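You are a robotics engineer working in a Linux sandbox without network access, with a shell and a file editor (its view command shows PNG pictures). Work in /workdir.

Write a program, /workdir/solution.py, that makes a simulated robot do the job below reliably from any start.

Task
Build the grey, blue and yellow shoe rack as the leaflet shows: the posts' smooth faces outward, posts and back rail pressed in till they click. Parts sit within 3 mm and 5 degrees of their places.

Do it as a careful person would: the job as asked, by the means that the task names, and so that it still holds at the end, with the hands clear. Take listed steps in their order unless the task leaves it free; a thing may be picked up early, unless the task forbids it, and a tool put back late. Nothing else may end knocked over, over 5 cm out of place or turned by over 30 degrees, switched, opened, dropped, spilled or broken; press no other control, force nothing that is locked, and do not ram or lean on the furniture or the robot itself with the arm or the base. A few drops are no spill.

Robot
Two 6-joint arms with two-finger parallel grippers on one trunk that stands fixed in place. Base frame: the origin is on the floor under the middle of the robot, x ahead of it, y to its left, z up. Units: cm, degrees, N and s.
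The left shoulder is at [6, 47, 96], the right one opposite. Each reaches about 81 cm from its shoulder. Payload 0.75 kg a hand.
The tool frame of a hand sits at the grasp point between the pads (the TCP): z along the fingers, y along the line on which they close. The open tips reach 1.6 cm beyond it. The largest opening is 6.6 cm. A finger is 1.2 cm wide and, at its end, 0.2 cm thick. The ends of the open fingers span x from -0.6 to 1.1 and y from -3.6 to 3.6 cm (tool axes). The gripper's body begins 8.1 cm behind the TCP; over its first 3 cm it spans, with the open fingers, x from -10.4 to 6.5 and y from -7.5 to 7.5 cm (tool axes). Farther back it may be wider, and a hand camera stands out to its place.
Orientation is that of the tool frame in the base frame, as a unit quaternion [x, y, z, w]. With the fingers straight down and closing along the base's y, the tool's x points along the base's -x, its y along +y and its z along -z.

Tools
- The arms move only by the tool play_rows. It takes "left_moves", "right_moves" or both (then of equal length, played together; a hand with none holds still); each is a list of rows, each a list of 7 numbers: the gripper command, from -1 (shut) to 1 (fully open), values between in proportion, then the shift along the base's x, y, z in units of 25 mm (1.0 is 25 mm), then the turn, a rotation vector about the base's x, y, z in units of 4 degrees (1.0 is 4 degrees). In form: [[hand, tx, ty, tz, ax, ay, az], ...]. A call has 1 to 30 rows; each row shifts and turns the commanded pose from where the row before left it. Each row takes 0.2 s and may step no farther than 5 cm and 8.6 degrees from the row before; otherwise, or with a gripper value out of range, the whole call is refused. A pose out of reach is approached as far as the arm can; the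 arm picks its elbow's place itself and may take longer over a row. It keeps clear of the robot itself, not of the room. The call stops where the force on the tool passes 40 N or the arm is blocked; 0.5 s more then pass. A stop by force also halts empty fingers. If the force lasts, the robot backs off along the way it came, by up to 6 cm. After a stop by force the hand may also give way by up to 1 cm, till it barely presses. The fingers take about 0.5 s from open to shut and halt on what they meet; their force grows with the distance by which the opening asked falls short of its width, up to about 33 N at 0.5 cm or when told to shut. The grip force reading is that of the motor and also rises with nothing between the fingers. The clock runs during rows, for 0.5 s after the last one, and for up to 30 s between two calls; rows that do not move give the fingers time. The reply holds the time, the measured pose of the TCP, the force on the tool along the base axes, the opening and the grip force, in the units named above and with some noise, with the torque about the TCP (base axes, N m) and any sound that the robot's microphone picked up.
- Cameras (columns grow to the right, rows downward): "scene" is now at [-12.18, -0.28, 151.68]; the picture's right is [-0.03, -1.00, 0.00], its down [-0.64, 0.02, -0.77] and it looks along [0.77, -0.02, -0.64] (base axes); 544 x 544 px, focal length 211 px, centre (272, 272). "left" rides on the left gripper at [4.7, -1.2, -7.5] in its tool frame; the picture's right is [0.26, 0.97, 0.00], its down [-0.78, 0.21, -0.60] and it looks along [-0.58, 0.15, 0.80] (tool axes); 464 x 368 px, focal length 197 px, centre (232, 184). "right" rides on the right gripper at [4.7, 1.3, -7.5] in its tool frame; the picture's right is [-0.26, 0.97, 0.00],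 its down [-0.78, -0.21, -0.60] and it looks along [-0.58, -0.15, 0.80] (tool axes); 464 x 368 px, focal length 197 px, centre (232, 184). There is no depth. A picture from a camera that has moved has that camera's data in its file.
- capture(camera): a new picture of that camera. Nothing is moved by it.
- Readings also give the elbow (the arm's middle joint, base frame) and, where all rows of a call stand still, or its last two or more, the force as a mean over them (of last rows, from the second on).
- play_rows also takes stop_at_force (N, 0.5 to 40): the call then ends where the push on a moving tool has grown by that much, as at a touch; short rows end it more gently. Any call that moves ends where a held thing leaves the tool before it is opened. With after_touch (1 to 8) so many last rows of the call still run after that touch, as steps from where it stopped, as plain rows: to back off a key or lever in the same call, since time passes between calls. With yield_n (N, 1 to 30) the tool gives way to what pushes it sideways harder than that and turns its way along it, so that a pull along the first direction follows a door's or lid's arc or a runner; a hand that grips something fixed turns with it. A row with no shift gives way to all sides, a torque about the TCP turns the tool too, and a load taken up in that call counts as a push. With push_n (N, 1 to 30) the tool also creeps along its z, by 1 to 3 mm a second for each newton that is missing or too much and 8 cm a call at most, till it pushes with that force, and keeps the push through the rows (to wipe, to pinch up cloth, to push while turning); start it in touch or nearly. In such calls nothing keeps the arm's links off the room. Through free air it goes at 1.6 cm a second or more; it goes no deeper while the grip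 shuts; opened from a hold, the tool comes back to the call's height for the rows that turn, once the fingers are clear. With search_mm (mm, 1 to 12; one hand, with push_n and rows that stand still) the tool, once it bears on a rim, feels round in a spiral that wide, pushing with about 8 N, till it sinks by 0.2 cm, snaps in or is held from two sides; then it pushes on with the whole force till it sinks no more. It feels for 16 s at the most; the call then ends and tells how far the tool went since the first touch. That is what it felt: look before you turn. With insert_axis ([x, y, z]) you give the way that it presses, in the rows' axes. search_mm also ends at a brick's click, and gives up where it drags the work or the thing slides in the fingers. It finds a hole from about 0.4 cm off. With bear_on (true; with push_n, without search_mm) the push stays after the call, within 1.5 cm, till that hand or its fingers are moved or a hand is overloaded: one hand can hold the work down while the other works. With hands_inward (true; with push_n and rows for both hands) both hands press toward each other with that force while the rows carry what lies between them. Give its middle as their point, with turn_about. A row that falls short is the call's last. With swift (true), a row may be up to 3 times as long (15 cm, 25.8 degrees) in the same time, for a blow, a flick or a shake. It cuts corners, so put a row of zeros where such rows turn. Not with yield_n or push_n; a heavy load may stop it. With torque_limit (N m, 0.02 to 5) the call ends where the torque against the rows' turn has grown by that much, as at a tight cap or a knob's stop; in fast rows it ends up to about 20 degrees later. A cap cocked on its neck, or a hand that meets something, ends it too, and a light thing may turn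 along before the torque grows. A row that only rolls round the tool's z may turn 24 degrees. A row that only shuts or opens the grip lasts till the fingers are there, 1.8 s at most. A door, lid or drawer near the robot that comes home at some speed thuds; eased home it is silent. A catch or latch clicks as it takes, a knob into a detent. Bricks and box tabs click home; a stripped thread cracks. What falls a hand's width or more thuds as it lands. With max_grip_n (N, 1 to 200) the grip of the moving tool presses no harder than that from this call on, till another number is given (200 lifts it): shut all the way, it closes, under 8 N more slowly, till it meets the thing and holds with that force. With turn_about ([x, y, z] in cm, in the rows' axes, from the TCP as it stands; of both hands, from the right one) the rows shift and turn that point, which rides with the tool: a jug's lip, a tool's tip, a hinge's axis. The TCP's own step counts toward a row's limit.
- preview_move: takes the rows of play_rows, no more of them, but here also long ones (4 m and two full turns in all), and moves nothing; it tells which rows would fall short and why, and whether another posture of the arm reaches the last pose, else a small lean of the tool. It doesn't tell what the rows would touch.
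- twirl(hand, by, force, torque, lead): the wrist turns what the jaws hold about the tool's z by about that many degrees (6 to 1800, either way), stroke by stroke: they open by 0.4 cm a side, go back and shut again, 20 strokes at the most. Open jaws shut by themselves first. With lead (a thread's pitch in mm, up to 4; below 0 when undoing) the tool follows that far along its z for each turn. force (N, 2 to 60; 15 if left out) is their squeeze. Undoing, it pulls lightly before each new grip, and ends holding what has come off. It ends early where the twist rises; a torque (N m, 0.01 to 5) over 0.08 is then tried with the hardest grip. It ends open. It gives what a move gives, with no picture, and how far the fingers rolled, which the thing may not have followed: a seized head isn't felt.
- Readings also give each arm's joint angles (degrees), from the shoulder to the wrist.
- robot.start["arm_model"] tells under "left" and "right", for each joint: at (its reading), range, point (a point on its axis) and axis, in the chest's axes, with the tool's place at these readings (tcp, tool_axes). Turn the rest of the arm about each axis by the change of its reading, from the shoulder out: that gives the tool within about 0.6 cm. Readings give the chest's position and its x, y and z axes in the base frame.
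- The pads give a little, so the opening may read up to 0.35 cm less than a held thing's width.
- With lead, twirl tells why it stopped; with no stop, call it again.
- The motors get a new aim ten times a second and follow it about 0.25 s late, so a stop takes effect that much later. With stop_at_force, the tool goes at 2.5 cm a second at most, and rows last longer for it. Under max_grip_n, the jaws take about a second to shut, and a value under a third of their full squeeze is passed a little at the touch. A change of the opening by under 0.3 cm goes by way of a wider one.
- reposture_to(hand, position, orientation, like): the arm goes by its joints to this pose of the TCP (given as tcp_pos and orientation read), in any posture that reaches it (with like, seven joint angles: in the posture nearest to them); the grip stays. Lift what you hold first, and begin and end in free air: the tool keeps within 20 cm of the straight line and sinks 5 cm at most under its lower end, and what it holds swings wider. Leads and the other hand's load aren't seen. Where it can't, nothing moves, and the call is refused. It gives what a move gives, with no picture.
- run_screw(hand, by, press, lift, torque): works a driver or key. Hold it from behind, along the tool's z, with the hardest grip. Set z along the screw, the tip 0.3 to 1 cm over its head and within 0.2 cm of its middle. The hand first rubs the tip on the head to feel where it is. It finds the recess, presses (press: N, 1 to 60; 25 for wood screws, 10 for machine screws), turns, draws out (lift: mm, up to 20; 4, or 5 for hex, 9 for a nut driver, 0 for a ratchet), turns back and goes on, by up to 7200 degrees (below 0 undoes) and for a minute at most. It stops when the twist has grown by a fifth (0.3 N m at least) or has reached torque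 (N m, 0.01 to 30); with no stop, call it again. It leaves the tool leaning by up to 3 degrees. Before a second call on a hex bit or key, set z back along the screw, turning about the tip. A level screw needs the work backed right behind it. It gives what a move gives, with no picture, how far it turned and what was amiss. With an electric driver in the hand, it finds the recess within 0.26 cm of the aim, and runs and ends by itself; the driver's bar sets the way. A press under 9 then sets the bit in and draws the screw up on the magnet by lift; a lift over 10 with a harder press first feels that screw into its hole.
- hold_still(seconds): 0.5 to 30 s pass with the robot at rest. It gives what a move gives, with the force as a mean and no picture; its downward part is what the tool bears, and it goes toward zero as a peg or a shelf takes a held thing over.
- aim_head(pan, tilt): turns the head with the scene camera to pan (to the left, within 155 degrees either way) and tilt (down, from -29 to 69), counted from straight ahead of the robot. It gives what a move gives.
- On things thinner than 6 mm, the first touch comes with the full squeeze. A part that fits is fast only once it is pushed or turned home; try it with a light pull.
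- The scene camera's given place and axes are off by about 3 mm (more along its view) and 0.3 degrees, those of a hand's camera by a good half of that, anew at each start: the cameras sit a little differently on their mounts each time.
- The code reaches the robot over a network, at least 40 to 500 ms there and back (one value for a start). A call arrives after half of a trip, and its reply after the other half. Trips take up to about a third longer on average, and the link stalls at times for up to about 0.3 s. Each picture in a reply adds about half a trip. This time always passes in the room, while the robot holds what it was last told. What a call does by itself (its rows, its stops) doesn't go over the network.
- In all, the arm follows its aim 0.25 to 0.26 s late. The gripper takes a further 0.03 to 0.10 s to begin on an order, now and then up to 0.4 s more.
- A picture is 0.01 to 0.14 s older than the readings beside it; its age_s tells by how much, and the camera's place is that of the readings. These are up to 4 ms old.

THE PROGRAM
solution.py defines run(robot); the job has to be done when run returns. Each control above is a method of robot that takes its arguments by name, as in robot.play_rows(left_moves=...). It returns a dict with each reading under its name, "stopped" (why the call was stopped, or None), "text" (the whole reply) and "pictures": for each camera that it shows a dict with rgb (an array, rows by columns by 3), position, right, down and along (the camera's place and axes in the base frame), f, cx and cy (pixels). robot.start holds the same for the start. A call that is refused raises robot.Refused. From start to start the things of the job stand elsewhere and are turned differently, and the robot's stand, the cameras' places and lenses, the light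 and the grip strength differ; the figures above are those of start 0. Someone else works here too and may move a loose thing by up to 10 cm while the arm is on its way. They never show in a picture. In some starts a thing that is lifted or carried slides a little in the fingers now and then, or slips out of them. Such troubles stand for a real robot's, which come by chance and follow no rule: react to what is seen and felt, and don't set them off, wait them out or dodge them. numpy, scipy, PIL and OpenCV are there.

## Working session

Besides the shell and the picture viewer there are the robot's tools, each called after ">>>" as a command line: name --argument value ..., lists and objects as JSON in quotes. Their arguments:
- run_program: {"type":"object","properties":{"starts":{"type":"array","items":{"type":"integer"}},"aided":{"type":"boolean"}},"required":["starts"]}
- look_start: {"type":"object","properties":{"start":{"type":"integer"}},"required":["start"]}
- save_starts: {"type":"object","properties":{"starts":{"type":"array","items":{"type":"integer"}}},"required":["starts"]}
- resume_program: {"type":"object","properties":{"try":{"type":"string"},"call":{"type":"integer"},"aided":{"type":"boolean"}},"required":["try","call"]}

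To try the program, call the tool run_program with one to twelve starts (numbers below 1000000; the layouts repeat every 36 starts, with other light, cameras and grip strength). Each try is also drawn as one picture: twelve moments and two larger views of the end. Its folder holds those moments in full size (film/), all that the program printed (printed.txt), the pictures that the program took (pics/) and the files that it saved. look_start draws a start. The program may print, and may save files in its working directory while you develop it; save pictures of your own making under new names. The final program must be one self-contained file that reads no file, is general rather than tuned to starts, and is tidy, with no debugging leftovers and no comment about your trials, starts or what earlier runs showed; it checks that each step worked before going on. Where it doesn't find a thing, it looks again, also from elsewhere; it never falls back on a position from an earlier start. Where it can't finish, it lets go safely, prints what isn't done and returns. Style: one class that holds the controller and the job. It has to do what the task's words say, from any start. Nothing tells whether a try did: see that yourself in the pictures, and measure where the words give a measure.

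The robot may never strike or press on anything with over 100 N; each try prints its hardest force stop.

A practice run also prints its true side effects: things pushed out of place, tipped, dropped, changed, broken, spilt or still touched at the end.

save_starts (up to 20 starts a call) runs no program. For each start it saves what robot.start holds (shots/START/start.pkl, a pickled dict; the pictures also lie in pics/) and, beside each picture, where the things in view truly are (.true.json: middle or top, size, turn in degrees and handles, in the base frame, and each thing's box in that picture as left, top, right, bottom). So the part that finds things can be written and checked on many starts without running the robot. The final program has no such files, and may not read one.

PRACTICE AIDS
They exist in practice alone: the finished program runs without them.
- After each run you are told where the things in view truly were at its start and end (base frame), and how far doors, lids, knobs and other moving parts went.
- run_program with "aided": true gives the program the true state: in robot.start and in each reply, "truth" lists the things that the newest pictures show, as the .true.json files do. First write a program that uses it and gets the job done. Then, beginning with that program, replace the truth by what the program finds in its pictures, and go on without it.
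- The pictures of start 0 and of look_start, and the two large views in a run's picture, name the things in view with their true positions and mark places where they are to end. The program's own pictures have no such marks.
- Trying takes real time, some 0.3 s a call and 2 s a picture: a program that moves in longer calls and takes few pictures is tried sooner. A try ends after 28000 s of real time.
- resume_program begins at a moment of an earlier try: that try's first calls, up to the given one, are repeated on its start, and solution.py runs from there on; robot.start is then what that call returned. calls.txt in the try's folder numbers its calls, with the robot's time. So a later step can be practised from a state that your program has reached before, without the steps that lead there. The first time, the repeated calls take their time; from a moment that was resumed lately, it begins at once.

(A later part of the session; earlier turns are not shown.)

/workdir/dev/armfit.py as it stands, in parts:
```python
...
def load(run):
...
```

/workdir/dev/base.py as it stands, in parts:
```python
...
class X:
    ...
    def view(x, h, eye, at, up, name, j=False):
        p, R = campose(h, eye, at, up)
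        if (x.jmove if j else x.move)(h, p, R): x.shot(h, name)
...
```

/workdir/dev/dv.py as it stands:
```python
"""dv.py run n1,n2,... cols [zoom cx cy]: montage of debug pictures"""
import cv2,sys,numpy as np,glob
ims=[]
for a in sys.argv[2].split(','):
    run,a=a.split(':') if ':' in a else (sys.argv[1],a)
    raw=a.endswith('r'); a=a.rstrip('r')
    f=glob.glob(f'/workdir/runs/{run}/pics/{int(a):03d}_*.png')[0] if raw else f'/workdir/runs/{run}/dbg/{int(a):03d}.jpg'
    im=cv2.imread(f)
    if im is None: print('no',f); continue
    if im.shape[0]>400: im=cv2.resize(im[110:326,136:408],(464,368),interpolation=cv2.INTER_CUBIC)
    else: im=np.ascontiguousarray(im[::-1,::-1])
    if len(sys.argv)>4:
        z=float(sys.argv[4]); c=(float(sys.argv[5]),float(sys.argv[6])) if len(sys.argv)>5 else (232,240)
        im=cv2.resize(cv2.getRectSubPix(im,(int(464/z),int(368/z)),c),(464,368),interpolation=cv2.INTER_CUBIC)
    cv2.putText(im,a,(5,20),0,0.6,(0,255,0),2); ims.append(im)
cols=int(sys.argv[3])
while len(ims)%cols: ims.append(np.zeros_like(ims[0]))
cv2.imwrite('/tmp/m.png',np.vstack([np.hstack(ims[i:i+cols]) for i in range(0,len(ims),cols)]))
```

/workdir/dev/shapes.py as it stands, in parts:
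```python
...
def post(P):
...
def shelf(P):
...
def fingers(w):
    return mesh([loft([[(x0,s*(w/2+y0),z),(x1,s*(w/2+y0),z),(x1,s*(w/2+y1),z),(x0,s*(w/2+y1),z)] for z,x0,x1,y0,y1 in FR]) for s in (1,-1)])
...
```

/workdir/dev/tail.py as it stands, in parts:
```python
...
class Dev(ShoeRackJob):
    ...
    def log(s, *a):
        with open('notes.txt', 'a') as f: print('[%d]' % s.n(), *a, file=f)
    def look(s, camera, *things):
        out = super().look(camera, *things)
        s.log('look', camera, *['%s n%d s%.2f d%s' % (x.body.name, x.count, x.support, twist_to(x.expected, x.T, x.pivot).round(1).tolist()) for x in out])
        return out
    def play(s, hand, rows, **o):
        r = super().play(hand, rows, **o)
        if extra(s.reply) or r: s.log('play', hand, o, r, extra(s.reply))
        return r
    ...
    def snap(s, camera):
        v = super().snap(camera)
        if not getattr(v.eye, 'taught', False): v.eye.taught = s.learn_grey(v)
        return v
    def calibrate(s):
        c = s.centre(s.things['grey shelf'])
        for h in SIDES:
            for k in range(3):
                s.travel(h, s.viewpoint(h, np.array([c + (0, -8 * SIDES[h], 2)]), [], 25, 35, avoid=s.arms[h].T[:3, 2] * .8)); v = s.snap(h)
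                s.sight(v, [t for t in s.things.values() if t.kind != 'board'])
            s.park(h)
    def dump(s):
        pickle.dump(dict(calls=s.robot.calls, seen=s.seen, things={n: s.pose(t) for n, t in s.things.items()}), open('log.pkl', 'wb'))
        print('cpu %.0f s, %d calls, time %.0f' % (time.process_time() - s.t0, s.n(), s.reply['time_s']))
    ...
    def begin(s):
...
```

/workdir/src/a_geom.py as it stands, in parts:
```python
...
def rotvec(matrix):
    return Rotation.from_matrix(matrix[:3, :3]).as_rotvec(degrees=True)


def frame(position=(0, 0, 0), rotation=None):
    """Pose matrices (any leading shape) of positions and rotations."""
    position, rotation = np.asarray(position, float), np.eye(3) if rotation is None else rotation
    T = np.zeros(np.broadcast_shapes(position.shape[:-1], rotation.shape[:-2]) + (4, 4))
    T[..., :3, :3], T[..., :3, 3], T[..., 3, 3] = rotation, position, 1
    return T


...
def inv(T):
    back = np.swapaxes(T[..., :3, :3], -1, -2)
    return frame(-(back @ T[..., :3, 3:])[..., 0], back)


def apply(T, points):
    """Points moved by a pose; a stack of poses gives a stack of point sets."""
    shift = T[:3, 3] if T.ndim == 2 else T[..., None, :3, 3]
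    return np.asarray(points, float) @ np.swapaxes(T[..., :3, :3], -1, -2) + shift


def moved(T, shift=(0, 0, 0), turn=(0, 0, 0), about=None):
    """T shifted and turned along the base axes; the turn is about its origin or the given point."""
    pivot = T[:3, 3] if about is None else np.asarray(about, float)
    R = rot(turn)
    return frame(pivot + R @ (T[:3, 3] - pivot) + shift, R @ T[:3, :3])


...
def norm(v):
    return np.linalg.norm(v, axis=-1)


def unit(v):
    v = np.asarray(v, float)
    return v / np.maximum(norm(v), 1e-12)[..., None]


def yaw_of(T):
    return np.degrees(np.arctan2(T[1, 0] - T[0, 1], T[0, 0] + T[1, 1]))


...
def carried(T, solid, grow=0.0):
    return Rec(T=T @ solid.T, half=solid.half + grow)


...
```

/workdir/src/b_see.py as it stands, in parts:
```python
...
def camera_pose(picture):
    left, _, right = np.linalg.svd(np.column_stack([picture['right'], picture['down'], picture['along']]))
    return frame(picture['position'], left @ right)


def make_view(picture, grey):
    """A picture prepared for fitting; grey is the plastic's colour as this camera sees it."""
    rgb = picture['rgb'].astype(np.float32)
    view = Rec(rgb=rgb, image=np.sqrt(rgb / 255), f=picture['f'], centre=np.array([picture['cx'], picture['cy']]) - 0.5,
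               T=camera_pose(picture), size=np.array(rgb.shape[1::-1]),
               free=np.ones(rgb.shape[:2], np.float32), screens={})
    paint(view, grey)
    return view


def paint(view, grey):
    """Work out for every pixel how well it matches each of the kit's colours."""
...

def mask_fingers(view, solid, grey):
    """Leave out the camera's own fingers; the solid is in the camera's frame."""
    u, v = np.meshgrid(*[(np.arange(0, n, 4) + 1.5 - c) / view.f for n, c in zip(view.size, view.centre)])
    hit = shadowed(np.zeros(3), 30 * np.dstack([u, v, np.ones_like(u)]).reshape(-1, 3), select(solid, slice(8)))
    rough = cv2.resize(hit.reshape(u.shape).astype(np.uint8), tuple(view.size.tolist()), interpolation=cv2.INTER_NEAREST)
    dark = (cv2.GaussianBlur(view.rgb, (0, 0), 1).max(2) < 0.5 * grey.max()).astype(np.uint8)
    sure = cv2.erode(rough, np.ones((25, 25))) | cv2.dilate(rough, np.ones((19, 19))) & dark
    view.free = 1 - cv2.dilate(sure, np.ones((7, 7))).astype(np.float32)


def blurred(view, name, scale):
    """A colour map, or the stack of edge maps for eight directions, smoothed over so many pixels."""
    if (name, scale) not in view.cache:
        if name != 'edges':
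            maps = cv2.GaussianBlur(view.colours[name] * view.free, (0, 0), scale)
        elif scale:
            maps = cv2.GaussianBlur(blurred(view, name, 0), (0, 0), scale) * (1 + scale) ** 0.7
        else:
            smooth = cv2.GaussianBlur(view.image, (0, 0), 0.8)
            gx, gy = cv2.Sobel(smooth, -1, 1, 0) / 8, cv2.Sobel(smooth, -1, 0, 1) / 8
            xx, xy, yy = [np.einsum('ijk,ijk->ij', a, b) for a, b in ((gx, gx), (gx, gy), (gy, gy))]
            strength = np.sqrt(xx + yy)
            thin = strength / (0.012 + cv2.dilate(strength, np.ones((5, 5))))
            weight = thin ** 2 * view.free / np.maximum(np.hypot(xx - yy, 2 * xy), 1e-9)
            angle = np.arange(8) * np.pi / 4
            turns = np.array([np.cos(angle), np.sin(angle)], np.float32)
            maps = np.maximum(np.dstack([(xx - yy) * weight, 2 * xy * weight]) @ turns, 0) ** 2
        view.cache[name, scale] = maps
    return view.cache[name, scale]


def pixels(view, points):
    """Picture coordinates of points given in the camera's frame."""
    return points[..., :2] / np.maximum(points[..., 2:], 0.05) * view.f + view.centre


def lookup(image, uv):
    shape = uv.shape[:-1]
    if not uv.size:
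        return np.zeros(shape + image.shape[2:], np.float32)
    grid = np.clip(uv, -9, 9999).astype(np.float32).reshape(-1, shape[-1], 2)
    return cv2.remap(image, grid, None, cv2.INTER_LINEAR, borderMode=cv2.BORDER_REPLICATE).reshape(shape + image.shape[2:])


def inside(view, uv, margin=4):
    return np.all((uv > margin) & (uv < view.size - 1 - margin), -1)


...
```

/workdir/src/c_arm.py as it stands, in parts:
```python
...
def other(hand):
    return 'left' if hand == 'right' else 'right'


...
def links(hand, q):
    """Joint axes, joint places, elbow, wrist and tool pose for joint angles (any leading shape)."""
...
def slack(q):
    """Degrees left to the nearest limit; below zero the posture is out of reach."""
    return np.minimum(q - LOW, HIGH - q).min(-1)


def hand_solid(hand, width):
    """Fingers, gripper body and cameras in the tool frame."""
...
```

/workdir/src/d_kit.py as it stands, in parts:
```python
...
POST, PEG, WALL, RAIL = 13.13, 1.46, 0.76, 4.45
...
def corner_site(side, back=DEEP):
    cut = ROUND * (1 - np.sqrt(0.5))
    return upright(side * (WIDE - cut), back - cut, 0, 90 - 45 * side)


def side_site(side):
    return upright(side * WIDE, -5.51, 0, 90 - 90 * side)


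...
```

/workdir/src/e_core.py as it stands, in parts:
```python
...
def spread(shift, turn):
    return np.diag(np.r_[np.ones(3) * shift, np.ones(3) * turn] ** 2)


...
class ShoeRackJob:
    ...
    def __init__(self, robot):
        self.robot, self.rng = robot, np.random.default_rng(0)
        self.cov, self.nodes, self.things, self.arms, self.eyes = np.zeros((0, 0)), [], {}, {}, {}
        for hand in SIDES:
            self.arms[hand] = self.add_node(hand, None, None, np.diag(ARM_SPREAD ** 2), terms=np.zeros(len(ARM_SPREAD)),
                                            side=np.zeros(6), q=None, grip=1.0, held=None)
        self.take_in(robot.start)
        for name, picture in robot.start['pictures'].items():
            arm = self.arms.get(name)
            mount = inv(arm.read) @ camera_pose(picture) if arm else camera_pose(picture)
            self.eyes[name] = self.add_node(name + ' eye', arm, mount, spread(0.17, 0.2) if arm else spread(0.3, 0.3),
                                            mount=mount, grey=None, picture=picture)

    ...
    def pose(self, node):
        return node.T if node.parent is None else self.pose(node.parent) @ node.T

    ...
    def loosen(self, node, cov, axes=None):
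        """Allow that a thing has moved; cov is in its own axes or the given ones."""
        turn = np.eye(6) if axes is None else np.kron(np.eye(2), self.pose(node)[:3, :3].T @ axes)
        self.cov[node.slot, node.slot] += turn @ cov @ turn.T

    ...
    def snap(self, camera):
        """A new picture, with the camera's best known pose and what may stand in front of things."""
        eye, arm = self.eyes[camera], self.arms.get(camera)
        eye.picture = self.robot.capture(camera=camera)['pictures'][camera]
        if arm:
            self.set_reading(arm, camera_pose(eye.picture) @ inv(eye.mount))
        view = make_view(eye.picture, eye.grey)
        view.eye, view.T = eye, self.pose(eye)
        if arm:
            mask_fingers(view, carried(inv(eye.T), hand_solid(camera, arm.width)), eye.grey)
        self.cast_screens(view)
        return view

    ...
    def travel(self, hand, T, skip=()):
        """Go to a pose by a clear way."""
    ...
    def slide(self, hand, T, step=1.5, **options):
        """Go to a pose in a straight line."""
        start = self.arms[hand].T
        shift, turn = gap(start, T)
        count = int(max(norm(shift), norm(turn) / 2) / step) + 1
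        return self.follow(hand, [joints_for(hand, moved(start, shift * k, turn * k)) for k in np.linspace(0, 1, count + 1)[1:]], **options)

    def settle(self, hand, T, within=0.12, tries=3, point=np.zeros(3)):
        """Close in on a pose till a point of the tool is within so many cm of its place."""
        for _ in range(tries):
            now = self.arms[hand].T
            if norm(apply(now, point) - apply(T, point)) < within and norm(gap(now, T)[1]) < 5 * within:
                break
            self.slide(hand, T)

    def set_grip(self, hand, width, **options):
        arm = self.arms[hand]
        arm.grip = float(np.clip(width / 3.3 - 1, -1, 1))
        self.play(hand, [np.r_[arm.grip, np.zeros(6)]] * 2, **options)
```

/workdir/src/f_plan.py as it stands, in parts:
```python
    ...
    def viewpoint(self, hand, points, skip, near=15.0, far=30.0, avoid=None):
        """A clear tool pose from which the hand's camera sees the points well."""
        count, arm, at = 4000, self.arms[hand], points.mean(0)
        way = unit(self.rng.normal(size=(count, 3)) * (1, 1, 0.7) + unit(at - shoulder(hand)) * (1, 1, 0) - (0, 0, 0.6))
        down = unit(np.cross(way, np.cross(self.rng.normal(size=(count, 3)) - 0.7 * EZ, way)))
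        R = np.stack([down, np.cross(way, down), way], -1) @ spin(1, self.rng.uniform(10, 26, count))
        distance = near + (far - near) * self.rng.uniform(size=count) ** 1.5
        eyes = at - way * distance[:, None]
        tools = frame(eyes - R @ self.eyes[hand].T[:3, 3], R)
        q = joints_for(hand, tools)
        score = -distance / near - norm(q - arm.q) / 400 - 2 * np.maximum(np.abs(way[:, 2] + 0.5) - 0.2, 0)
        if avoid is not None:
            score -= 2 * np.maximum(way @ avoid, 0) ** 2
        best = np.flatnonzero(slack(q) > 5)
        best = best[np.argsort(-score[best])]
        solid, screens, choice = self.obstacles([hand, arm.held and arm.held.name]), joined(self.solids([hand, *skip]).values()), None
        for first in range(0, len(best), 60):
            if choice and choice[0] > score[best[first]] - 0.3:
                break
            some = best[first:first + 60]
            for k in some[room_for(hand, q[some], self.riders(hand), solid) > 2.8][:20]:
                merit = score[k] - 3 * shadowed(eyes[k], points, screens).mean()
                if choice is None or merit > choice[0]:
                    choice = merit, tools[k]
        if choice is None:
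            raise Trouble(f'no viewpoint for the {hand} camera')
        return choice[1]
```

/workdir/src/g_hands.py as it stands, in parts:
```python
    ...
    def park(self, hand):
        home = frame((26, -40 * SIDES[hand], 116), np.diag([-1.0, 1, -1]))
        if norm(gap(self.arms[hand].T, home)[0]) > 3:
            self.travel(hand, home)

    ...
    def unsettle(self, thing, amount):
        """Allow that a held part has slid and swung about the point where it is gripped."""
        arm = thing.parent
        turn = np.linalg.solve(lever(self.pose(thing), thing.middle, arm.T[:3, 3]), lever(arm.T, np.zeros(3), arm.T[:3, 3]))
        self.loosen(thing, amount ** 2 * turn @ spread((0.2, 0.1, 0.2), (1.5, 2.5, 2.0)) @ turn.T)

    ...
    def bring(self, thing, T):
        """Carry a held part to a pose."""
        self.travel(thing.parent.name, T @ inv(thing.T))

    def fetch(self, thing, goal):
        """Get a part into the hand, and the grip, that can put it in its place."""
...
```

```bash
cd /workdir; cat > /tmp/fm.py <<'EOF'
import pickle,glob,sys
exec(''.join(open(f).read() for f in sorted(glob.glob('/workdir/src/[a-d]*.py'))))
ims=[]
for run,ns in (('015_start5',(83,150,119)),('015_start3',(34,24,32))):
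  L=pickle.load(open(f'runs/{run}/log.pkl','rb'))
  for n in ns:
    e=[e for e in L['seen'] if e['n']==n][-1]; h=e['cam']; q,side,w,held=e['arms'][h]; C=inv(e['post'])@links(h,q).T
    im=cv2.imread(f'runs/{run}/pics/{n:03d}_{h}.png'); im=(255*(im/255.)**0.6).astype(np.uint8)
    f=L['calls'][n-1][2]['pictures'][h]['f']
    for s in (1,-1):
        P=np.array([(x,s*(w/2+y),z) for z,x0,x1,y0,y1 in eval(sys.argv[1]) for x in (x0,x1) for y in (y0,y1)])
        X=apply(C,P); uv=X[:,:2]/np.maximum(X[:,2:],0.3)*f+(231.5,183.5)
        cv2.polylines(im,[cv2.convexHull(np.round(uv).astype(np.int32))],True,(0,0,255),1)
    ims.append(im[::-1,::-1][:290])
cv2.imwrite('/tmp/m.png',np.vstack([np.hstack(ims[:3]),np.hstack(ims[3:])]))
EOF
python3 /tmp/fm.py "[(1.6,-0.45,0.85,0.0,0.25),(-4.4,-2.3,2.6,0.2,2.2),(-5.6,-2.5,2.6,0.4,2.4),(-7.5,-2,2.0,0.4,2.4)]"
```

```text
[ WARN:0@0.330] global loadsave.cpp:275 findDecoder imread_('runs/015_start5/pics/083_right.png'): can't open/read file: check file path/integrity
Traceback (most recent call last):
  File "/tmp/fm.py", line 8, in <module>
    im=cv2.imread(f'runs/{run}/pics/{n:03d}_{h}.png'); im=(255*(im/255.)**0.6).astype(np.uint8)
                                                                ~~^~~~~
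TypeError: unsupported operand type(s) for /: 'NoneType' and 'float'
```

View /tmp/m.png

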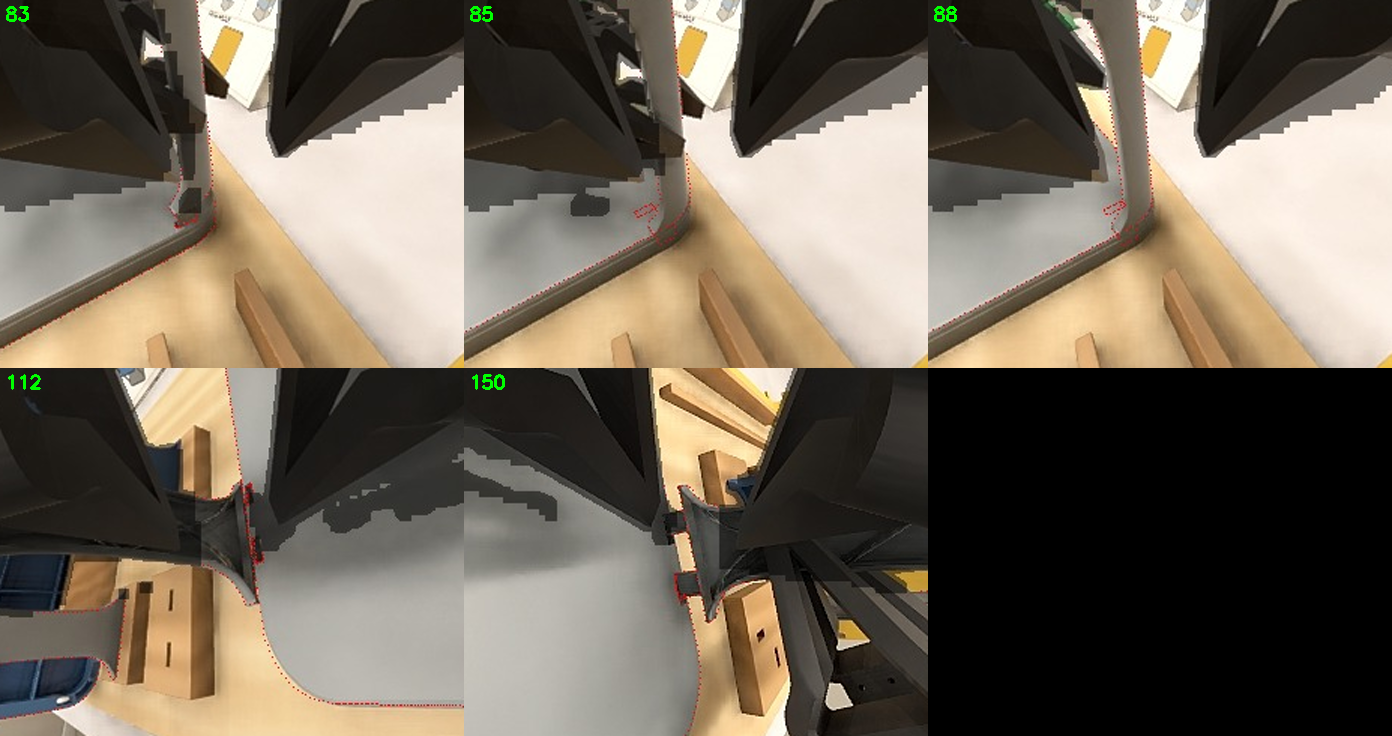

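```bash
cd /workdir; ls runs/015_start5/pics | grep png | tr '\n' ' '; echo; ls runs/015_start5/dbg | tr '\n' ' '; df -h /workdir | tail -1; du -sh runs/015_start5
```

```text
000_left.png 000_right.png 000_scene.png 007_scene.png 008_scene.png 010_left.png 013_left.png 017_left.png 021_right.png 024_right.png 027_right.png 032_right.png 043_left.png 059_right.png 077_left.png 090_left.png 093_right.png 097_right.png 105_right.png 107_right.png 111_right.png 116_left.png 124_left.png 126_right.png 130_right.png 139_right.png 142_right.png 147_left.png 156_right.png 166_right.png 168_left.png 172_left.png 179_left.png 182_left.png 184_left.png 187_left.png 192_right.png 200_left.png 212_right.png 224_left.png 235_left.png 237_right.png 241_right.png 249_right.png 251_right.png 254_right.png 
007.jpg 009.jpg 011.jpg 014.jpg 017.jpg 019.jpg 021.jpg 025.jpg 033.jpg 045.jpg 059.jpg 070.jpg 072.jpg 076.jpg 083.jpg 085.jpg 088.jpg 092.jpg 099.jpg 101.jpg 105.jpg 112.jpg 115.jpg 119.jpg 127.jpg 136.jpg 138.jpg 141.jpg 148.jpg 150.jpg 152.jpg 155.jpg 159.jpg 167.jpg 177.jpg 188.jpg 198.jpg 200.jpg 204.jpg 211.jpg 213.jpg 216.jpg /dev/vda        252G  1.9G   80G   3% /
17M	runs/015_start5
```

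```bash
cd /workdir; sed -n 8,16p runs/015_start5/calls.txt; tail -2 runs/015_start5/calls.txt; cat > dev/rawpic.py <<'EOF'
import glob,cv2
def rawpic(run,L,n):
    k=[i+1 for i,c in enumerate(L['calls']) if c[0]=='capture'].index(n)
    cam=list(L['calls'][n-1][2]['pictures'])[0]
    heads=sum(1 for c in L['calls'][:n] if c[0]=='aim_head' and c[2].get('pictures'))
    fs=sorted(glob.glob(f'/workdir/runs/{run}/pics/*.png'),key=lambda f:int(f.split('/')[-1].split('_')[0]))[3:]
    return cv2.imread(fs[k+heads])
EOF
sed -i "s#im=cv2.imread(f'runs/{run}/pics/{n:03d}_{h}.png')#im=rawpic(run,L,n)#; 1a exec(open('dev/rawpic.py').read())" /tmp/fm.py;  python3 /tmp/fm.py "[(1.6,-0.45,0.85,0.0,0.25),(-4.4,-2.3,2.6,0.2,2.2),(-5.6,-2.5,2.6,0.4,2.4),(-7.5,-2,2.0,0.4,2.4)]"
```

```text
8 14.1 s play_rows
9 14.2 s capture
10 18.8 s play_rows
11 18.9 s capture
12 25.7 s play_rows
13 28.5 s play_rows
14 28.6 s capture
15 34.6 s play_rows
16 38.8 s play_rows
215 480.1 s play_rows
216 480.2 s capture
```

View /tmp/m.png

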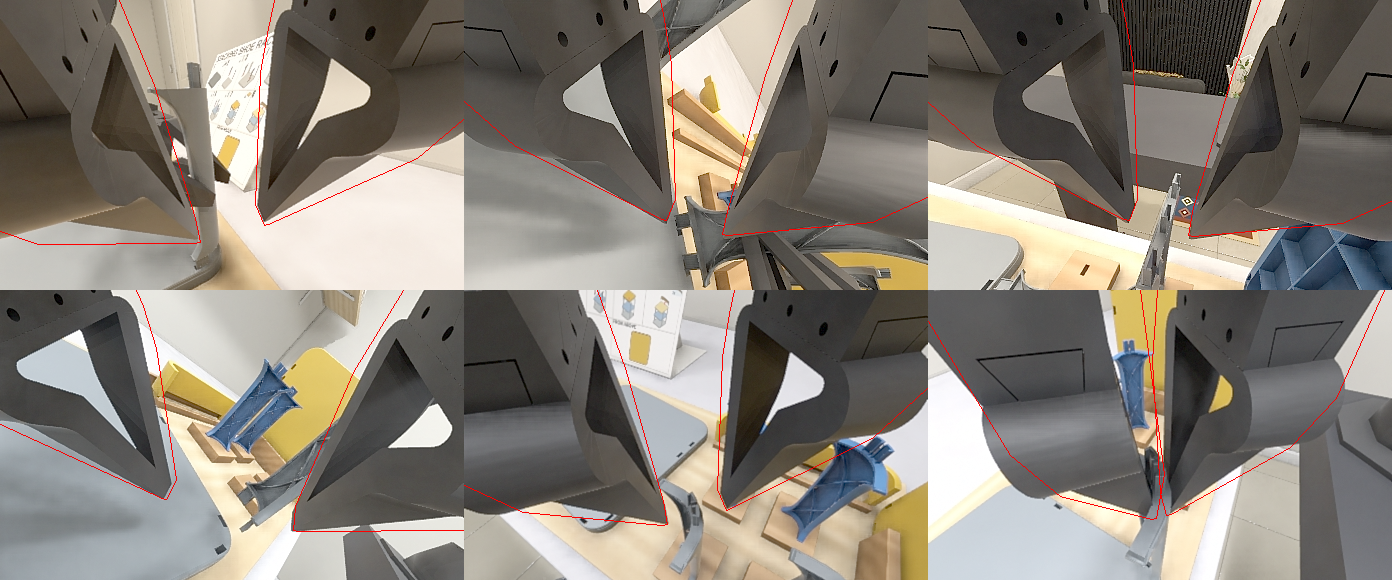

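```bash
cd /workdir; python3 - <<'EOF'
s=open('/workdir/src/b_see.py').read()
a=s.index('def mask_fingers'); b=s.index('def blurred(')
s=s[:a]+'''def clear_of_fingers(view, mount, width):
    """Mask of a hand camera's picture that leaves out its own fingers."""
    rings = ((1.6, -0.45, 0.85, 0, 0.25), (-4.4, -2.3, 2.6, 0.2, 2.2), (-5.6, -2.5, 2.6, 0.4, 2.4), (-7.5, -2, 2, 0.4, 2.4))
    free = np.ones(view.size[::-1], np.uint8)
    for s in (1, -1):
        corners = [(x, s * (width / 2 + y), z) for z, x0, x1, y0, y1 in rings for x in (x0, x1) for y in (y0, y1)]
        cv2.fillConvexPoly(free, cv2.convexHull(np.round(pixels(view, apply(inv(mount), corners))).astype(np.int32)), 0)
    return cv2.erode(free, np.ones((9, 9))).astype(np.float32)


'''+s[b:]
s=s.replace("np.maximum(points[..., 2:], 0.05)","np.maximum(points[..., 2:], 0.3)")
open('/workdir/src/b_see.py','w').write(s)
s=open('/workdir/src/e_core.py').read()
s=s.replace("            mask_fingers(view, carried(inv(eye.T), hand_solid(camera, arm.width)), eye.grey)","            view.free = clear_of_fingers(view, eye.T, arm.width)")
s=s.replace("mount=mount, grey=None, picture=picture)","mount=mount, grey=None, picture=picture, lens=lens_of(picture))")
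open('/workdir/src/e_core.py','w').write(s)
s=open('/workdir/src/b_see.py').read()
s=s.replace('''def make_view(picture, grey):''','''def lens_of(picture):
    return Rec(f=picture['f'], centre=np.array([picture['cx'], picture['cy']]) - 0.5, size=np.array(picture['rgb'].shape[1::-1]))


def make_view(picture, grey):''')
a=s.index("    view = Rec(rgb=rgb"); b=s.index("    paint(view, grey)")
s=s[:a]+'''    view = Rec(rgb=rgb, image=np.sqrt(rgb / 255), T=camera_pose(picture), free=np.ones(rgb.shape[:2], np.float32), screens={},
               **vars(lens_of(picture)))
'''+s[b:]
open('/workdir/src/b_see.py','w').write(s)
s=open('/workdir/src/f_plan.py').read()
s=s.replace('''        best = np.flatnonzero(slack(q) > 5)
        best = best[np.argsort(-score[best])]
''','''        best, eye = np.flatnonzero(slack(q) > 5), self.eyes[hand]
        uv = pixels(eye.lens, apply(inv(tools[best] @ eye.T), points))
        score[best] += 3 * np.mean(lookup(clear_of_fingers(eye.lens, eye.T, arm.width), uv) * inside(eye.lens, uv, 12), -1)
        best = best[np.argsort(-score[best])]
''').replace("self.rng.uniform(10, 26, count))","self.rng.uniform(6, 30, count))")
s=s.replace("        count, arm, at = 4000, self.arms[hand], points.mean(0)\n","        count, arm, at = 4000, self.arms[hand], points.mean(0)\n        if not arm.held and arm.grip < 1:\n            self.set_grip(hand, 6.6)\n")
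open('/workdir/src/f_plan.py','w').write(s)
s=open('/workdir/dev/tail.py').read()
s=s.replace("        v = super().snap(camera)\n","        v = super().snap(camera)\n        if s.pics: os.makedirs('dbg', exist_ok=True); cv2.imwrite('dbg/%03d.png' % s.n(), v.eye.picture['rgb'][:, :, ::-1])\n")
open('/workdir/dev/tail.py','w').write(s)
s=open('/workdir/dev/dv.py').read()
s=s.replace("glob.glob(f'/workdir/runs/{run}/pics/{int(a):03d}_*.png')[0]","f'/workdir/runs/{run}/dbg/{int(a):03d}.png'")
open('/workdir/dev/dv.py','w').write(s)
EOF
cat > dev/x4.py <<'EOF'
class Exp(Dev):
    def rel(s, post, goal):
        d = inv(goal) @ s.pose(post); return np.r_[apply(d, (-.8 if post.kind[0] == 'c' else -.45, 0, -PEG)) - (-.8 if post.kind[0] == 'c' else -.45, 0, 0), rotvec(d)]
    def fit(s, post, shelf, site, trials):
        goal = lambda z, x=0, y=0: s.pose(shelf) @ site @ frame((x, y, z))
        hand = s.fetch(post, goal(0)); eye = other(hand); arm = s.arms[hand]
        s.park(eye); s.bring(post, goal(4.0)); s.look(hand, shelf, post)
        pts = apply(goal(0), [(-.5, y, z) for y in (-1.6, 1.6) for z in (0.3, 0.3, 2, 2, 5, 9)])
        s.travel(eye, s.viewpoint(eye, pts, [post.name, shelf.name], 13, 25)); s.look(eye, shelf, post)
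        first = s.arms[eye].T[:3, 2]
        s.settle(hand, goal(2.2) @ inv(post.T), point=post.T[:3, 3]); s.look(eye, shelf, post)
        s.travel(eye, s.viewpoint(eye, pts, [post.name, shelf.name], 13, 25, avoid=first)); s.look(eye, shelf, post)
        def see(k=.3):
            r = s.rel(post, goal(0)); s.unsettle(post, k); s.loosen(shelf, spread((.05, .05, 0), (0, 0, .2))); s.look(eye, shelf, post); return r, s.rel(post, goal(0)), arm.force, s.pose(shelf)
        for k in range(trials):
            rec = dict(post=post.name, k=k)
            s.settle(hand, goal(PEG + .3) @ inv(post.T), .1, 3, point=post.T[:3, 3]); rec['hover'] = s.rel(post, goal(0))
            s.slide(hand, goal(PEG - .45) @ inv(post.T), 0.2); rec['land'] = see()
            if rec['land'][1][2] > -.2:
                mode = rec['mode'] = k % 3
                e = -goal(0)[:3, :2] @ rec['land'][1][:2]; d = unit(e)
                if mode < 2:
                    rows = [np.r_[-1, d * .08 / 2.5, 0, 0, 0]] * int((norm(e) + .5) / .08)
                    s.play(hand, rows, **(dict(push_n=1, insert_axis=[0, 0, -1]) if mode else {}))
                else:
                    a = np.arange(25) / 8 * 2 * np.pi; P = np.column_stack([np.cos(a), np.sin(a), 0 * a]) * (.45 * np.sin(np.linspace(0, np.pi, 25)) ** .5)[:, None] + np.outer(np.minimum(np.arange(25) / 6, 1), e); P[-1] = e
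                    s.play(hand, [np.r_[-1, p / 2.5, 0, 0, 0] for p in np.diff(P, axis=0)])
                rec['slid'] = see(.6)
            s.trials.append(rec); pickle.dump(s.trials, open('trials.pkl', 'wb'))
            if 'snap' in s.reply['text']: break
            s.slide(hand, moved(arm.T, (0, 0, .7 - s.rel(post, goal(0))[2])), .5); see(.6)
            if s.rel(post, goal(0))[2] < .1: s.slide(hand, moved(arm.T, (0, 0, .8)), .5); see(.6)
    def go(s):
        s.begin(); s.calibrate(); s.trials = []
        T = s.things; shelf = T['grey shelf']
        if yaw_of(shelf.T) > 0: s.fit(T['grey corner post 1'], shelf, corner_site(-1), 36)
        else: s.fit(T['grey side post 1'], shelf, side_site(-1), 36)
EOF
dev/mk.sh dev/x4.py; export OMP_NUM_THREADS=1; python3 dev/fake.py 3 | tail -5
cat > dev/tr.py <<'EOF'
import pickle,sys,numpy as np
np.set_printoptions(precision=2,suppress=True,linewidth=200)
f=lambda v:' '.join('%3d'%round(100*x) for x in v[:3])
for run in sys.argv[1:]:
    print(run)
    for r in pickle.load(open(f'/workdir/runs/{run}/trials.pkl','rb')):
        l=r['land']; t='hov %s land %s |%s yaw%3d'%(f(r['hover']),f(l[0]),f(l[1]),10*l[1][5])
        if 'slid' in r: m=r['slid']; t+=' m%d %s |%s F%2d sh%2d'%(r['mode'],f(m[0]),f(m[1]),m[2][2],100*np.linalg.norm(m[3][:3,3]-l[3][:3,3]))
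        print(t)
EOF
```

```text
cpu 40 s, 366 calls, time 306
```

>>> run_program --starts '[3,5]' --aided true

```text
start 3: the program ran to its end; ended at 459 s after 339 calls; force stops 0; side effects: gr post0 back right is still touched; picture: runs/017_start3/film.png
truly, at the start (base frame, cm): grey rack shelf middle [45.0, -10.0, 75.7], turned 84.0 degrees; grey corner post middle [34.1, -32.2, 83.1], turned -89.0 degrees; grey corner post middle [34.3, -41.2, 83.1], turned -89.0 degrees; grey side post middle [34.1, 9.6, 83.1], turned -89.0 degrees; grey side post middle [33.9, 18.6, 83.1], turned -89.0 degrees; blue rack shelf middle [40.2, 28.9, 88.0], turned 1.0 degrees; blue corner post middle [45.1, -32.0, 83.1], turned -89.0 degrees; blue corner post middle [45.3, -41.0, 83.1], turned -89.0 degrees; blue side post middle [45.1, 9.9, 83.1], turned -89.0 degrees; blue side post middle [44.9, 18.9, 83.1], turned -89.0 degrees; yellow rack shelf middle [42.1, -52.1, 88.0], turned 1.0 degrees; yellow back rail middle [55.9, -37.8, 77.9], turned -89.0 degrees; rack parts board middle [45.1, -11.5, 76.9], turned -89.0 degrees; green football shirt middle [39.6, 44.7, 77.0], its own corners (two of the hem, then the upper outer ends) [[36.1, 45.8, 74.1], [37.1, 51.6, 74.2], [35.2, 47.9, 76.3], [43.1, 44.7, 74.1]], the middle of its top edge [43.0, 51.1, 74.2], 21% lying open
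truly, at the end (base frame, cm): grey rack shelf middle [42.0, -12.1, 75.7], turned 84.0 degrees; grey corner post middle [30.1, -21.6, 84.8], turned 173.0 degrees; grey corner post middle [34.3, -41.2, 83.1], turned -89.0 degrees; grey side post middle [34.2, 9.6, 83.1], turned -89.0 degrees; grey side post middle [33.9, 18.6, 83.1], turned -89.0 degrees; blue rack shelf middle [40.2, 28.9, 88.0], turned 1.0 degrees; blue corner post middle [45.1, -32.0, 83.1], turned -89.0 degrees; blue corner post middle [45.3, -40.9, 83.1], turned -89.0 degrees; blue side post middle [45.2, 9.9, 83.1], turned -89.0 degrees; blue side post middle [44.9, 18.9, 83.1], turned -89.0 degrees; yellow rack shelf middle [42.1, -52.1, 88.0], turned 1.0 degrees; yellow back rail middle [55.9, -37.8, 77.9], turned -89.0 degrees; rack parts board middle [45.2, -11.5, 76.9], turned -89.0 degrees
cpu 28 s, 339 calls, time 459

start 5: the program ran to its end; ended at 459 s after 345 calls; force stops 0; side effects: gr post0 right is still touched; picture: runs/017_start5/film.png
truly, at the start (base frame, cm): grey rack shelf middle [45.5, 4.9, 75.7], turned -85.0 degrees; grey corner post middle [33.9, -17.4, 83.1], turned -90.0 degrees; grey corner post middle [33.9, -26.4, 83.1], turned -90.0 degrees; grey side post middle [35.0, 24.4, 83.1], turned -90.0 degrees; grey side post middle [35.0, 33.4, 83.1], turned -90.0 degrees; blue rack shelf middle [41.5, 43.5, 88.0], turned 0.0 degrees; blue corner post middle [44.9, -17.4, 83.1], turned -90.0 degrees; blue corner post middle [43.9, -33.3, 82.9], turned -128.0 degrees; blue side post middle [46.0, 24.4, 83.1], turned -90.0 degrees; blue side post middle [46.0, 33.4, 83.1], turned -90.0 degrees; yellow rack shelf middle [41.5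, -37.5, 88.0], turned 0.0 degrees; yellow back rail middle [61.7, -30.2, 76.7], turned 89.0 degrees; rack parts board middle [45.5, 3.0, 76.9], turned -90.0 degrees; green football shirt middle [39.6, 59.7, 77.0], its own corners (two of the hem, then the upper outer ends) [[36.1, 60.8, 74.1], [37.1, 66.6, 74.2], [35.2, 62.9, 76.3], [43.1, 59.7, 74.1]], the middle of its top edge [43.0, 66.0, 74.2], 21% lying open; shoe rack leaflet middle [78.3, 28.9, 87.3], turned -90.0 degrees
truly, at the end (base frame, cm): grey rack shelf middle [43.8, 7.0, 75.7], turned -82.0 degrees; grey corner post middle [33.9, -17.4, 83.1], turned -90.0 degrees; grey corner post middle [33.9, -26.4, 83.1], turned -90.0 degrees; grey side post middle [36.8, 18.7, 84.7], turned 100.0 degrees; grey side post middle [35.0, 33.4, 83.1], turned -90.0 degrees; blue rack shelf middle [41.5, 43.5, 88.0], turned 0.0 degrees; blue corner post middle [44.9, -17.4, 83.1], turned -90.0 degrees; blue side post middle [46.0, 24.4, 83.1], turned -90.0 degrees; blue side post middle [46.0, 33.4, 83.1], turned -90.0 degrees; yellow rack shelf middle [41.5, -37.5, 88.0], turned 0.0 degrees; yellow back rail middle [61.7, -30.2, 76.7], turned 89.0 degrees; rack parts board middle [45.5, 3.0, 76.9], turned -90.0 degrees; shoe rack leaflet middle [78.3, 28.9, 87.3], turned -90.0 degrees; green football shirt middle [39.6, 59.7, 77.0], its own corners (two of the hem, then the upper outer ends) [[36.1, 60.8, 74.1], [37.1, 66.6, 74.2], [35.2, 62.9, 76.3], [43.1, 59.7, 74.1]], the middle of its top edge [43.0, 66.0, 74.2], 21% lying open
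cpu 27 s, 345 calls, time 458
```

```bash
cd /workdir; python3 dev/tr.py 017_start3 017_start5
```

```text
017_start3
hov  -4   1  32 land -18 -11  -1 |-16  -6   3 yaw  2 m0   0   0   2 |-22  -3   4 F 8 sh 1
hov  24  -4  20 land -31  -9   3 |-29 -15   8 yaw  0 m1  47  -3   8 | 30  -1   3 F 4 sh 1
hov  -8   5  28 land -17  -2   6 |-22  -5   8 yaw -1 m2 -26 -16   4 |-31  -7   8 F 9 sh 2
hov   7 -16  14 land -37 -24   6 |-22 -25  10 yaw  1 m0   3 -19  11 | -9 -15  11 F11 sh 2
hov  -9 -13  16 land  -2  11 -39 | -3   0 -41 yaw  0
hov  -2  -5  20 land -25  12   9 |-30   4  10 yaw -1 m2 -21  -3  10 |-29   3   9 F 7 sh 3
hov  -2   4  25 land   2   8 -49 |  1  -1 -50 yaw -1
hov  -5  14  29 land -50  -1   6 |-41   1   9 yaw -1 m1  79  -2  -4 | 33   9 -12 F 1 sh11
hov  -7   0  29 land   2   2 -43 |  2  -3 -44 yaw  0
hov   4   9  32 land -11   4   6 | -8   1   7 yaw  0 m0  42 -10 -32 | 51  -7 -34 F 1 sh 0
hov   0  -6  24 land -34  16  12 |-25   8  13 yaw  0 m1  49   3  10 | 17  17   5 F 3 sh 0
hov  -3  -4  26 land -37 -18   3 |-76 -10   3 yaw  0 m2  -4  -5  -4 |-38   6  -7 F 8 sh10
hov  11   0  35 land -12   5 -52 | -7  -1 -53 yaw  0
hov   7  -7  23 land -30 -12   5 |-22 -20   6 yaw -3 m1  56  17 -32 | 40  16 -37 F 1 sh16
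hov  17 -16  22 land -24  -8  -1 |-23 -12   0 yaw -1 m2 -21  -9   1 |-22 -10   0 F 8 sh 6
hov -23  13  48 land -25   1   0 |-20   3   2 yaw  0 m0   7  -1  -2 | -5   8  -1 F12 sh 2
hov -20   9  42 land -31   2  -1 |-23   4   2 yaw -2 m1 108   9 -49 | 65  16 -57 F-1 sh20
hov  -2  -3  21 land -29  12  -4 |-27   6  -2 yaw -2 m2  -1   3  -8 |-14  14  -5 F 5 sh 6
hov -17   2  42 land   6   5  -3 |  3   2  -1 yaw  0 m0 -44  -6  -2 |-21  -2   3 F10 sh 2
hov  -3  -8  25 land  20  -2 -59 | 20   0 -61 yaw -2
hov -16  -9  53 land -44 -10   3 |-27 -10   4 yaw -2 m2  12  -8  -1 | -1   3  -3 F11 sh 0
hov   1   6  27 land -27 -13   0 |-18 -12   2 yaw -1 m0  14 -12  -2 | -2  -4  -1 F11 sh 0
hov -13  17  26 land -45  -9   1 |-30  -5   3 yaw -4 m1  84   6 -15 | 61  10 -21 F 1 sh 5
hov  -7  -5  29 land -11  -1  -1 | -8  -1   1 yaw  0 m2  -7  -6  -2 | -9   3   1 F 8 sh 2
hov  -2   6  40 land -42 -22   1 |-25 -13   3 yaw -3 m0   6 -19  -1 | -4  -4  -1 F12 sh 0
hov  -4   1  36 land -37  -4   2 |-30  -2   5 yaw  1 m1  81  10 -13 | 56   8 -18 F 1 sh 5
hov   8  -5  33 land -37 -14  -1 |-24 -13   2 yaw -5 m2 -10 -24  -4 |-12  -6  -2 F 8 sh 1
hov   5   2  16 land -15   4   1 | -9  -4   3 yaw -2 m0   5  -4   2 | -1  -1   1 F10 sh 0
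hov  -6  15  20 land -18  11   0 |-15  10   2 yaw  2 m1  61 -29 -27 | 45  -2 -35 F 0 sh16
hov   1   0  27 land -25  -4  -4 |-19   1  -1 yaw -1 m2  -9   1  -3 |-18   8  -2 F11 sh 5
hov   9  -5  12 land -32  -6   0 |-27 -13   1 yaw -3 m0  13 -11  -2 | -6  -4  -3 F 9 sh 1
hov  12   1  17 land -25  -5  -1 |-18 -10   1 yaw -4 m1  28  -2   2 | 10  -5   0 F 4 sh 0
hov  -3  -8  34 land -34 -23   0 |-17 -23   2 yaw -1 m2   4 -15  -1 | -2 -11   0 F14 sh 0
hov -22  -2  45 land -25 -11  -1 |-15 -11   1 yaw  0 m0  13  -3  -1 |  3  -2  -2 F11 sh 0
hov -12   5  38 land -36 -14   1 |-29 -16   2 yaw -1 m1  39   5   2 | 19  -3  -1 F 3 sh 0
hov   9   9  43 land -39 -10   3 |-23 -11   3 yaw -5 m2  -9  -5  -1 |-10   2   0 F10 sh 0
017_start5
hov  -2  -1  44 land  -9 -14 -17 |-10  -5 -16 yaw  5 m0  34  35 -82 | 25  23 -84 F 0 sh 7
hov -21  -3  29 land -17 -17   2 |-15 -11  -1 yaw -7 m1  18  18  -3 | 13  13  -3 F 4 sh 4
hov  11  31  18 land -43 -17  -2 |-33  -6   0 yaw -2 m2  -3 -14  -2 |-14  -6  -3 F 5 sh 1
hov  -1   1  25 land -16 -10  -5 |-13  -8  -2 yaw  1 m0  -9  -6   0 | -7  -3  -3 F 7 sh 1
hov  -2   2  29 land -17  -9  -1 |-14  -6  -2 yaw  2 m1  23  23  -4 | 21  29  -9 F 3 sh 2
hov -10   2  32 land -20 -13  -5 |-22 -23  -4 yaw -6 m2  12 -14  -6 |  3  -1  -5 F 6 sh 5
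hov  -3   1  32 land -31   3  -5 |-26  -3  -3 yaw -1 m0  -5  -2  -4 | -9   1  -5 F 7 sh 0
hov   0   7  32 land -48 -12  -4 |-41  -9  -1 yaw  1 m1  20  34  -2 | 12  37  -4 F 4 sh 1
hov  -6  13  31 land -27  -4  -3 |-22   1  -2 yaw -4 m2 -15  -4  -3 |-14  -2  -3 F 9 sh 2
hov   0   4  29 land -28 -19  -2 |-27 -16   1 yaw -2 m0   4 -19  -2 | -7 -10  -3 F 8 sh 0
hov  -4  -1  31 land -43  -7  -1 |-44  -6   3 yaw -1 m1   9  30   3 | -1  27   1 F 4 sh 3
hov  -4 -15  35 land  -5  13 -44 | -4  11 -42 yaw  0
hov  -4  -3  35 land -17 -19  16 |-21 -23   9 yaw -1 m0   1 -25   8 | -5 -23   5 F10 sh 4
hov  33  34   5 land   4   4 -28 |  1  -4 -25 yaw  0
hov   3  -6  24 land -20  -4 -36 |-20   0 -36 yaw  0
hov   0  18  22 land -22 -18   9 |-25 -19   9 yaw -2 m0 -14 -27   8 |-10 -22   6 F 9 sh 6
hov   7  -5  35 land -27 -30   3 |-20 -24   8 yaw  2 m1  67  64 -80 | 70  65 -80 F 0 sh 0
hov  -8 -21  30 land -19 -29   7 |-14 -17   9 yaw  1 m2  13 -13   8 | 14 -11   6 F 8 sh 0
hov -15 -15  36 land -18 -22   2 |-13 -20   9 yaw -1 m0  13 -11  12 | 16 -11   7 F 8 sh 0
hov   0   7  27 land -43 -19   4 |-38 -16   9 yaw -3 m1  21   9  10 | 20   8   7 F 3 sh 0
hov   8   5  21 land -24  -7   3 |-15  -5   8 yaw  0 m2  -6 -13   7 |-63 -20   7 F 8 sh68
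hov   3   5  50 land -45 -13   5 |-42 -17  11 yaw -4 m0  -4 -17  12 | -7 -12   6 F 9 sh 2
hov   8   2  30 land -25 -20   6 |-27 -17  10 yaw  1 m1  23  19   9 | 17  14   8 F 4 sh 1
hov -10  -1  31 land -32 -18   8 |-27 -20  11 yaw  0 m2 -11 -28   9 |-11 -19   9 F 6 sh 0
hov  18 -35  32 land -21 -29   8 |-15 -39  13 yaw  1 m0  -5 -38  14 | -1 -34  12 F 8 sh 0
hov -18  22  24 land  -7  -3  12 | -3  -7  12 yaw -2 m1  33   4  14 | 30  -4   9 F 2 sh 1
hov -10   0  36 land -23 -14   7 |-26 -15  11 yaw  1 m2 -15 -18   9 |-17 -11   9 F 8 sh 0
hov  12  -4  23 land -26  -4   6 |-19 -11   9 yaw  0 m0  -4 -10  11 |-13 -11   9 F 8 sh 1
hov -19 -15  35 land -30 -19   9 |-26 -19  11 yaw  0 m1  36  22  11 | 33  20   8 F 3 sh 1
hov -23 -18  34 land -23  -6   8 |-18  -7  12 yaw -2 m2  -4  -6   7 |  2   0   9 F 7 sh 0
hov -24 -12  47 land -19   5   9 |-18   5  12 yaw -4 m0 -19  10  12 |-20   3  13 F12 sh 0
hov -18  -7  41 land -24  -9   7 |-22 -12  11 yaw -3 m1  39  11  12 | 39   7   7 F 4 sh 0
hov   0  -1  32 land -25 -17   5 |-23 -18  11 yaw  0 m2 -12 -22   9 |-14 -14  10 F 8 sh 0
hov  -6  -3  31 land -43 -30   9 |-36 -28  13 yaw -5 m0  -5 -18  13 | -6 -20   9 F 7 sh 0
hov   4  -4  25 land -46 -18   5 |-34 -18  11 yaw -4 m1  34  24  12 | 24  26   9 F 3 sh 1
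hov -14  -3  34 land -56  -8   8 |-47 -16  12 yaw -4 m2  -3 -16   9 |-14  -9   7 F 8 sh 1
```

```bash
cd /workdir; ls runs/017_start3/dbg/*.jpg | sed 's/.*\///;s/.jpg//' | tr '\n' ' ' | cut -c1-600; echo;  ls runs/017_start5/dbg/*.jpg | sed 's/.*\///;s/.jpg//' | tr '\n' ' '| cut -c1-600
```

```text
007 009 011 013 016 018 020 024 033 035 038 040 043 045 047 052 054 056 060 062 064 069 071 073 078 080 085 087 089 093 095 100 102 104 108 110 113 115 117 120 122 124 129 131 133 138 140 145 147 149 154 156 158 163 165 167 172 174 176 180 182 184 189 191 193 197 199 204 206 208 213 215 217 222 224 226 231 233 235 240 242 244 248 250 252 256 258 260 265 267 269 274 276 278 281 283 285 290 292 294 299 301 303 308 310 312 317 319 321 326 328 330 335 337 339 

007 009 011 013 016 018 020 024 033 035 037 039 044 046 048 053 055 057 062 064 066 070 072 074 077 079 081 084 086 088 093 095 097 102 104 106 111 113 115 120 122 124 128 130 132 137 139 142 144 146 151 153 158 160 165 167 169 173 175 177 182 184 186 191 193 195 199 201 203 208 210 212 217 219 221 223 226 228 230 235 237 239 244 246 248 253 255 257 262 264 266 271 273 275 280 282 284 289 291 293 298 300 302 307 309 311 316 318 320 324 326 328 332 334 336 341 343 345 
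```

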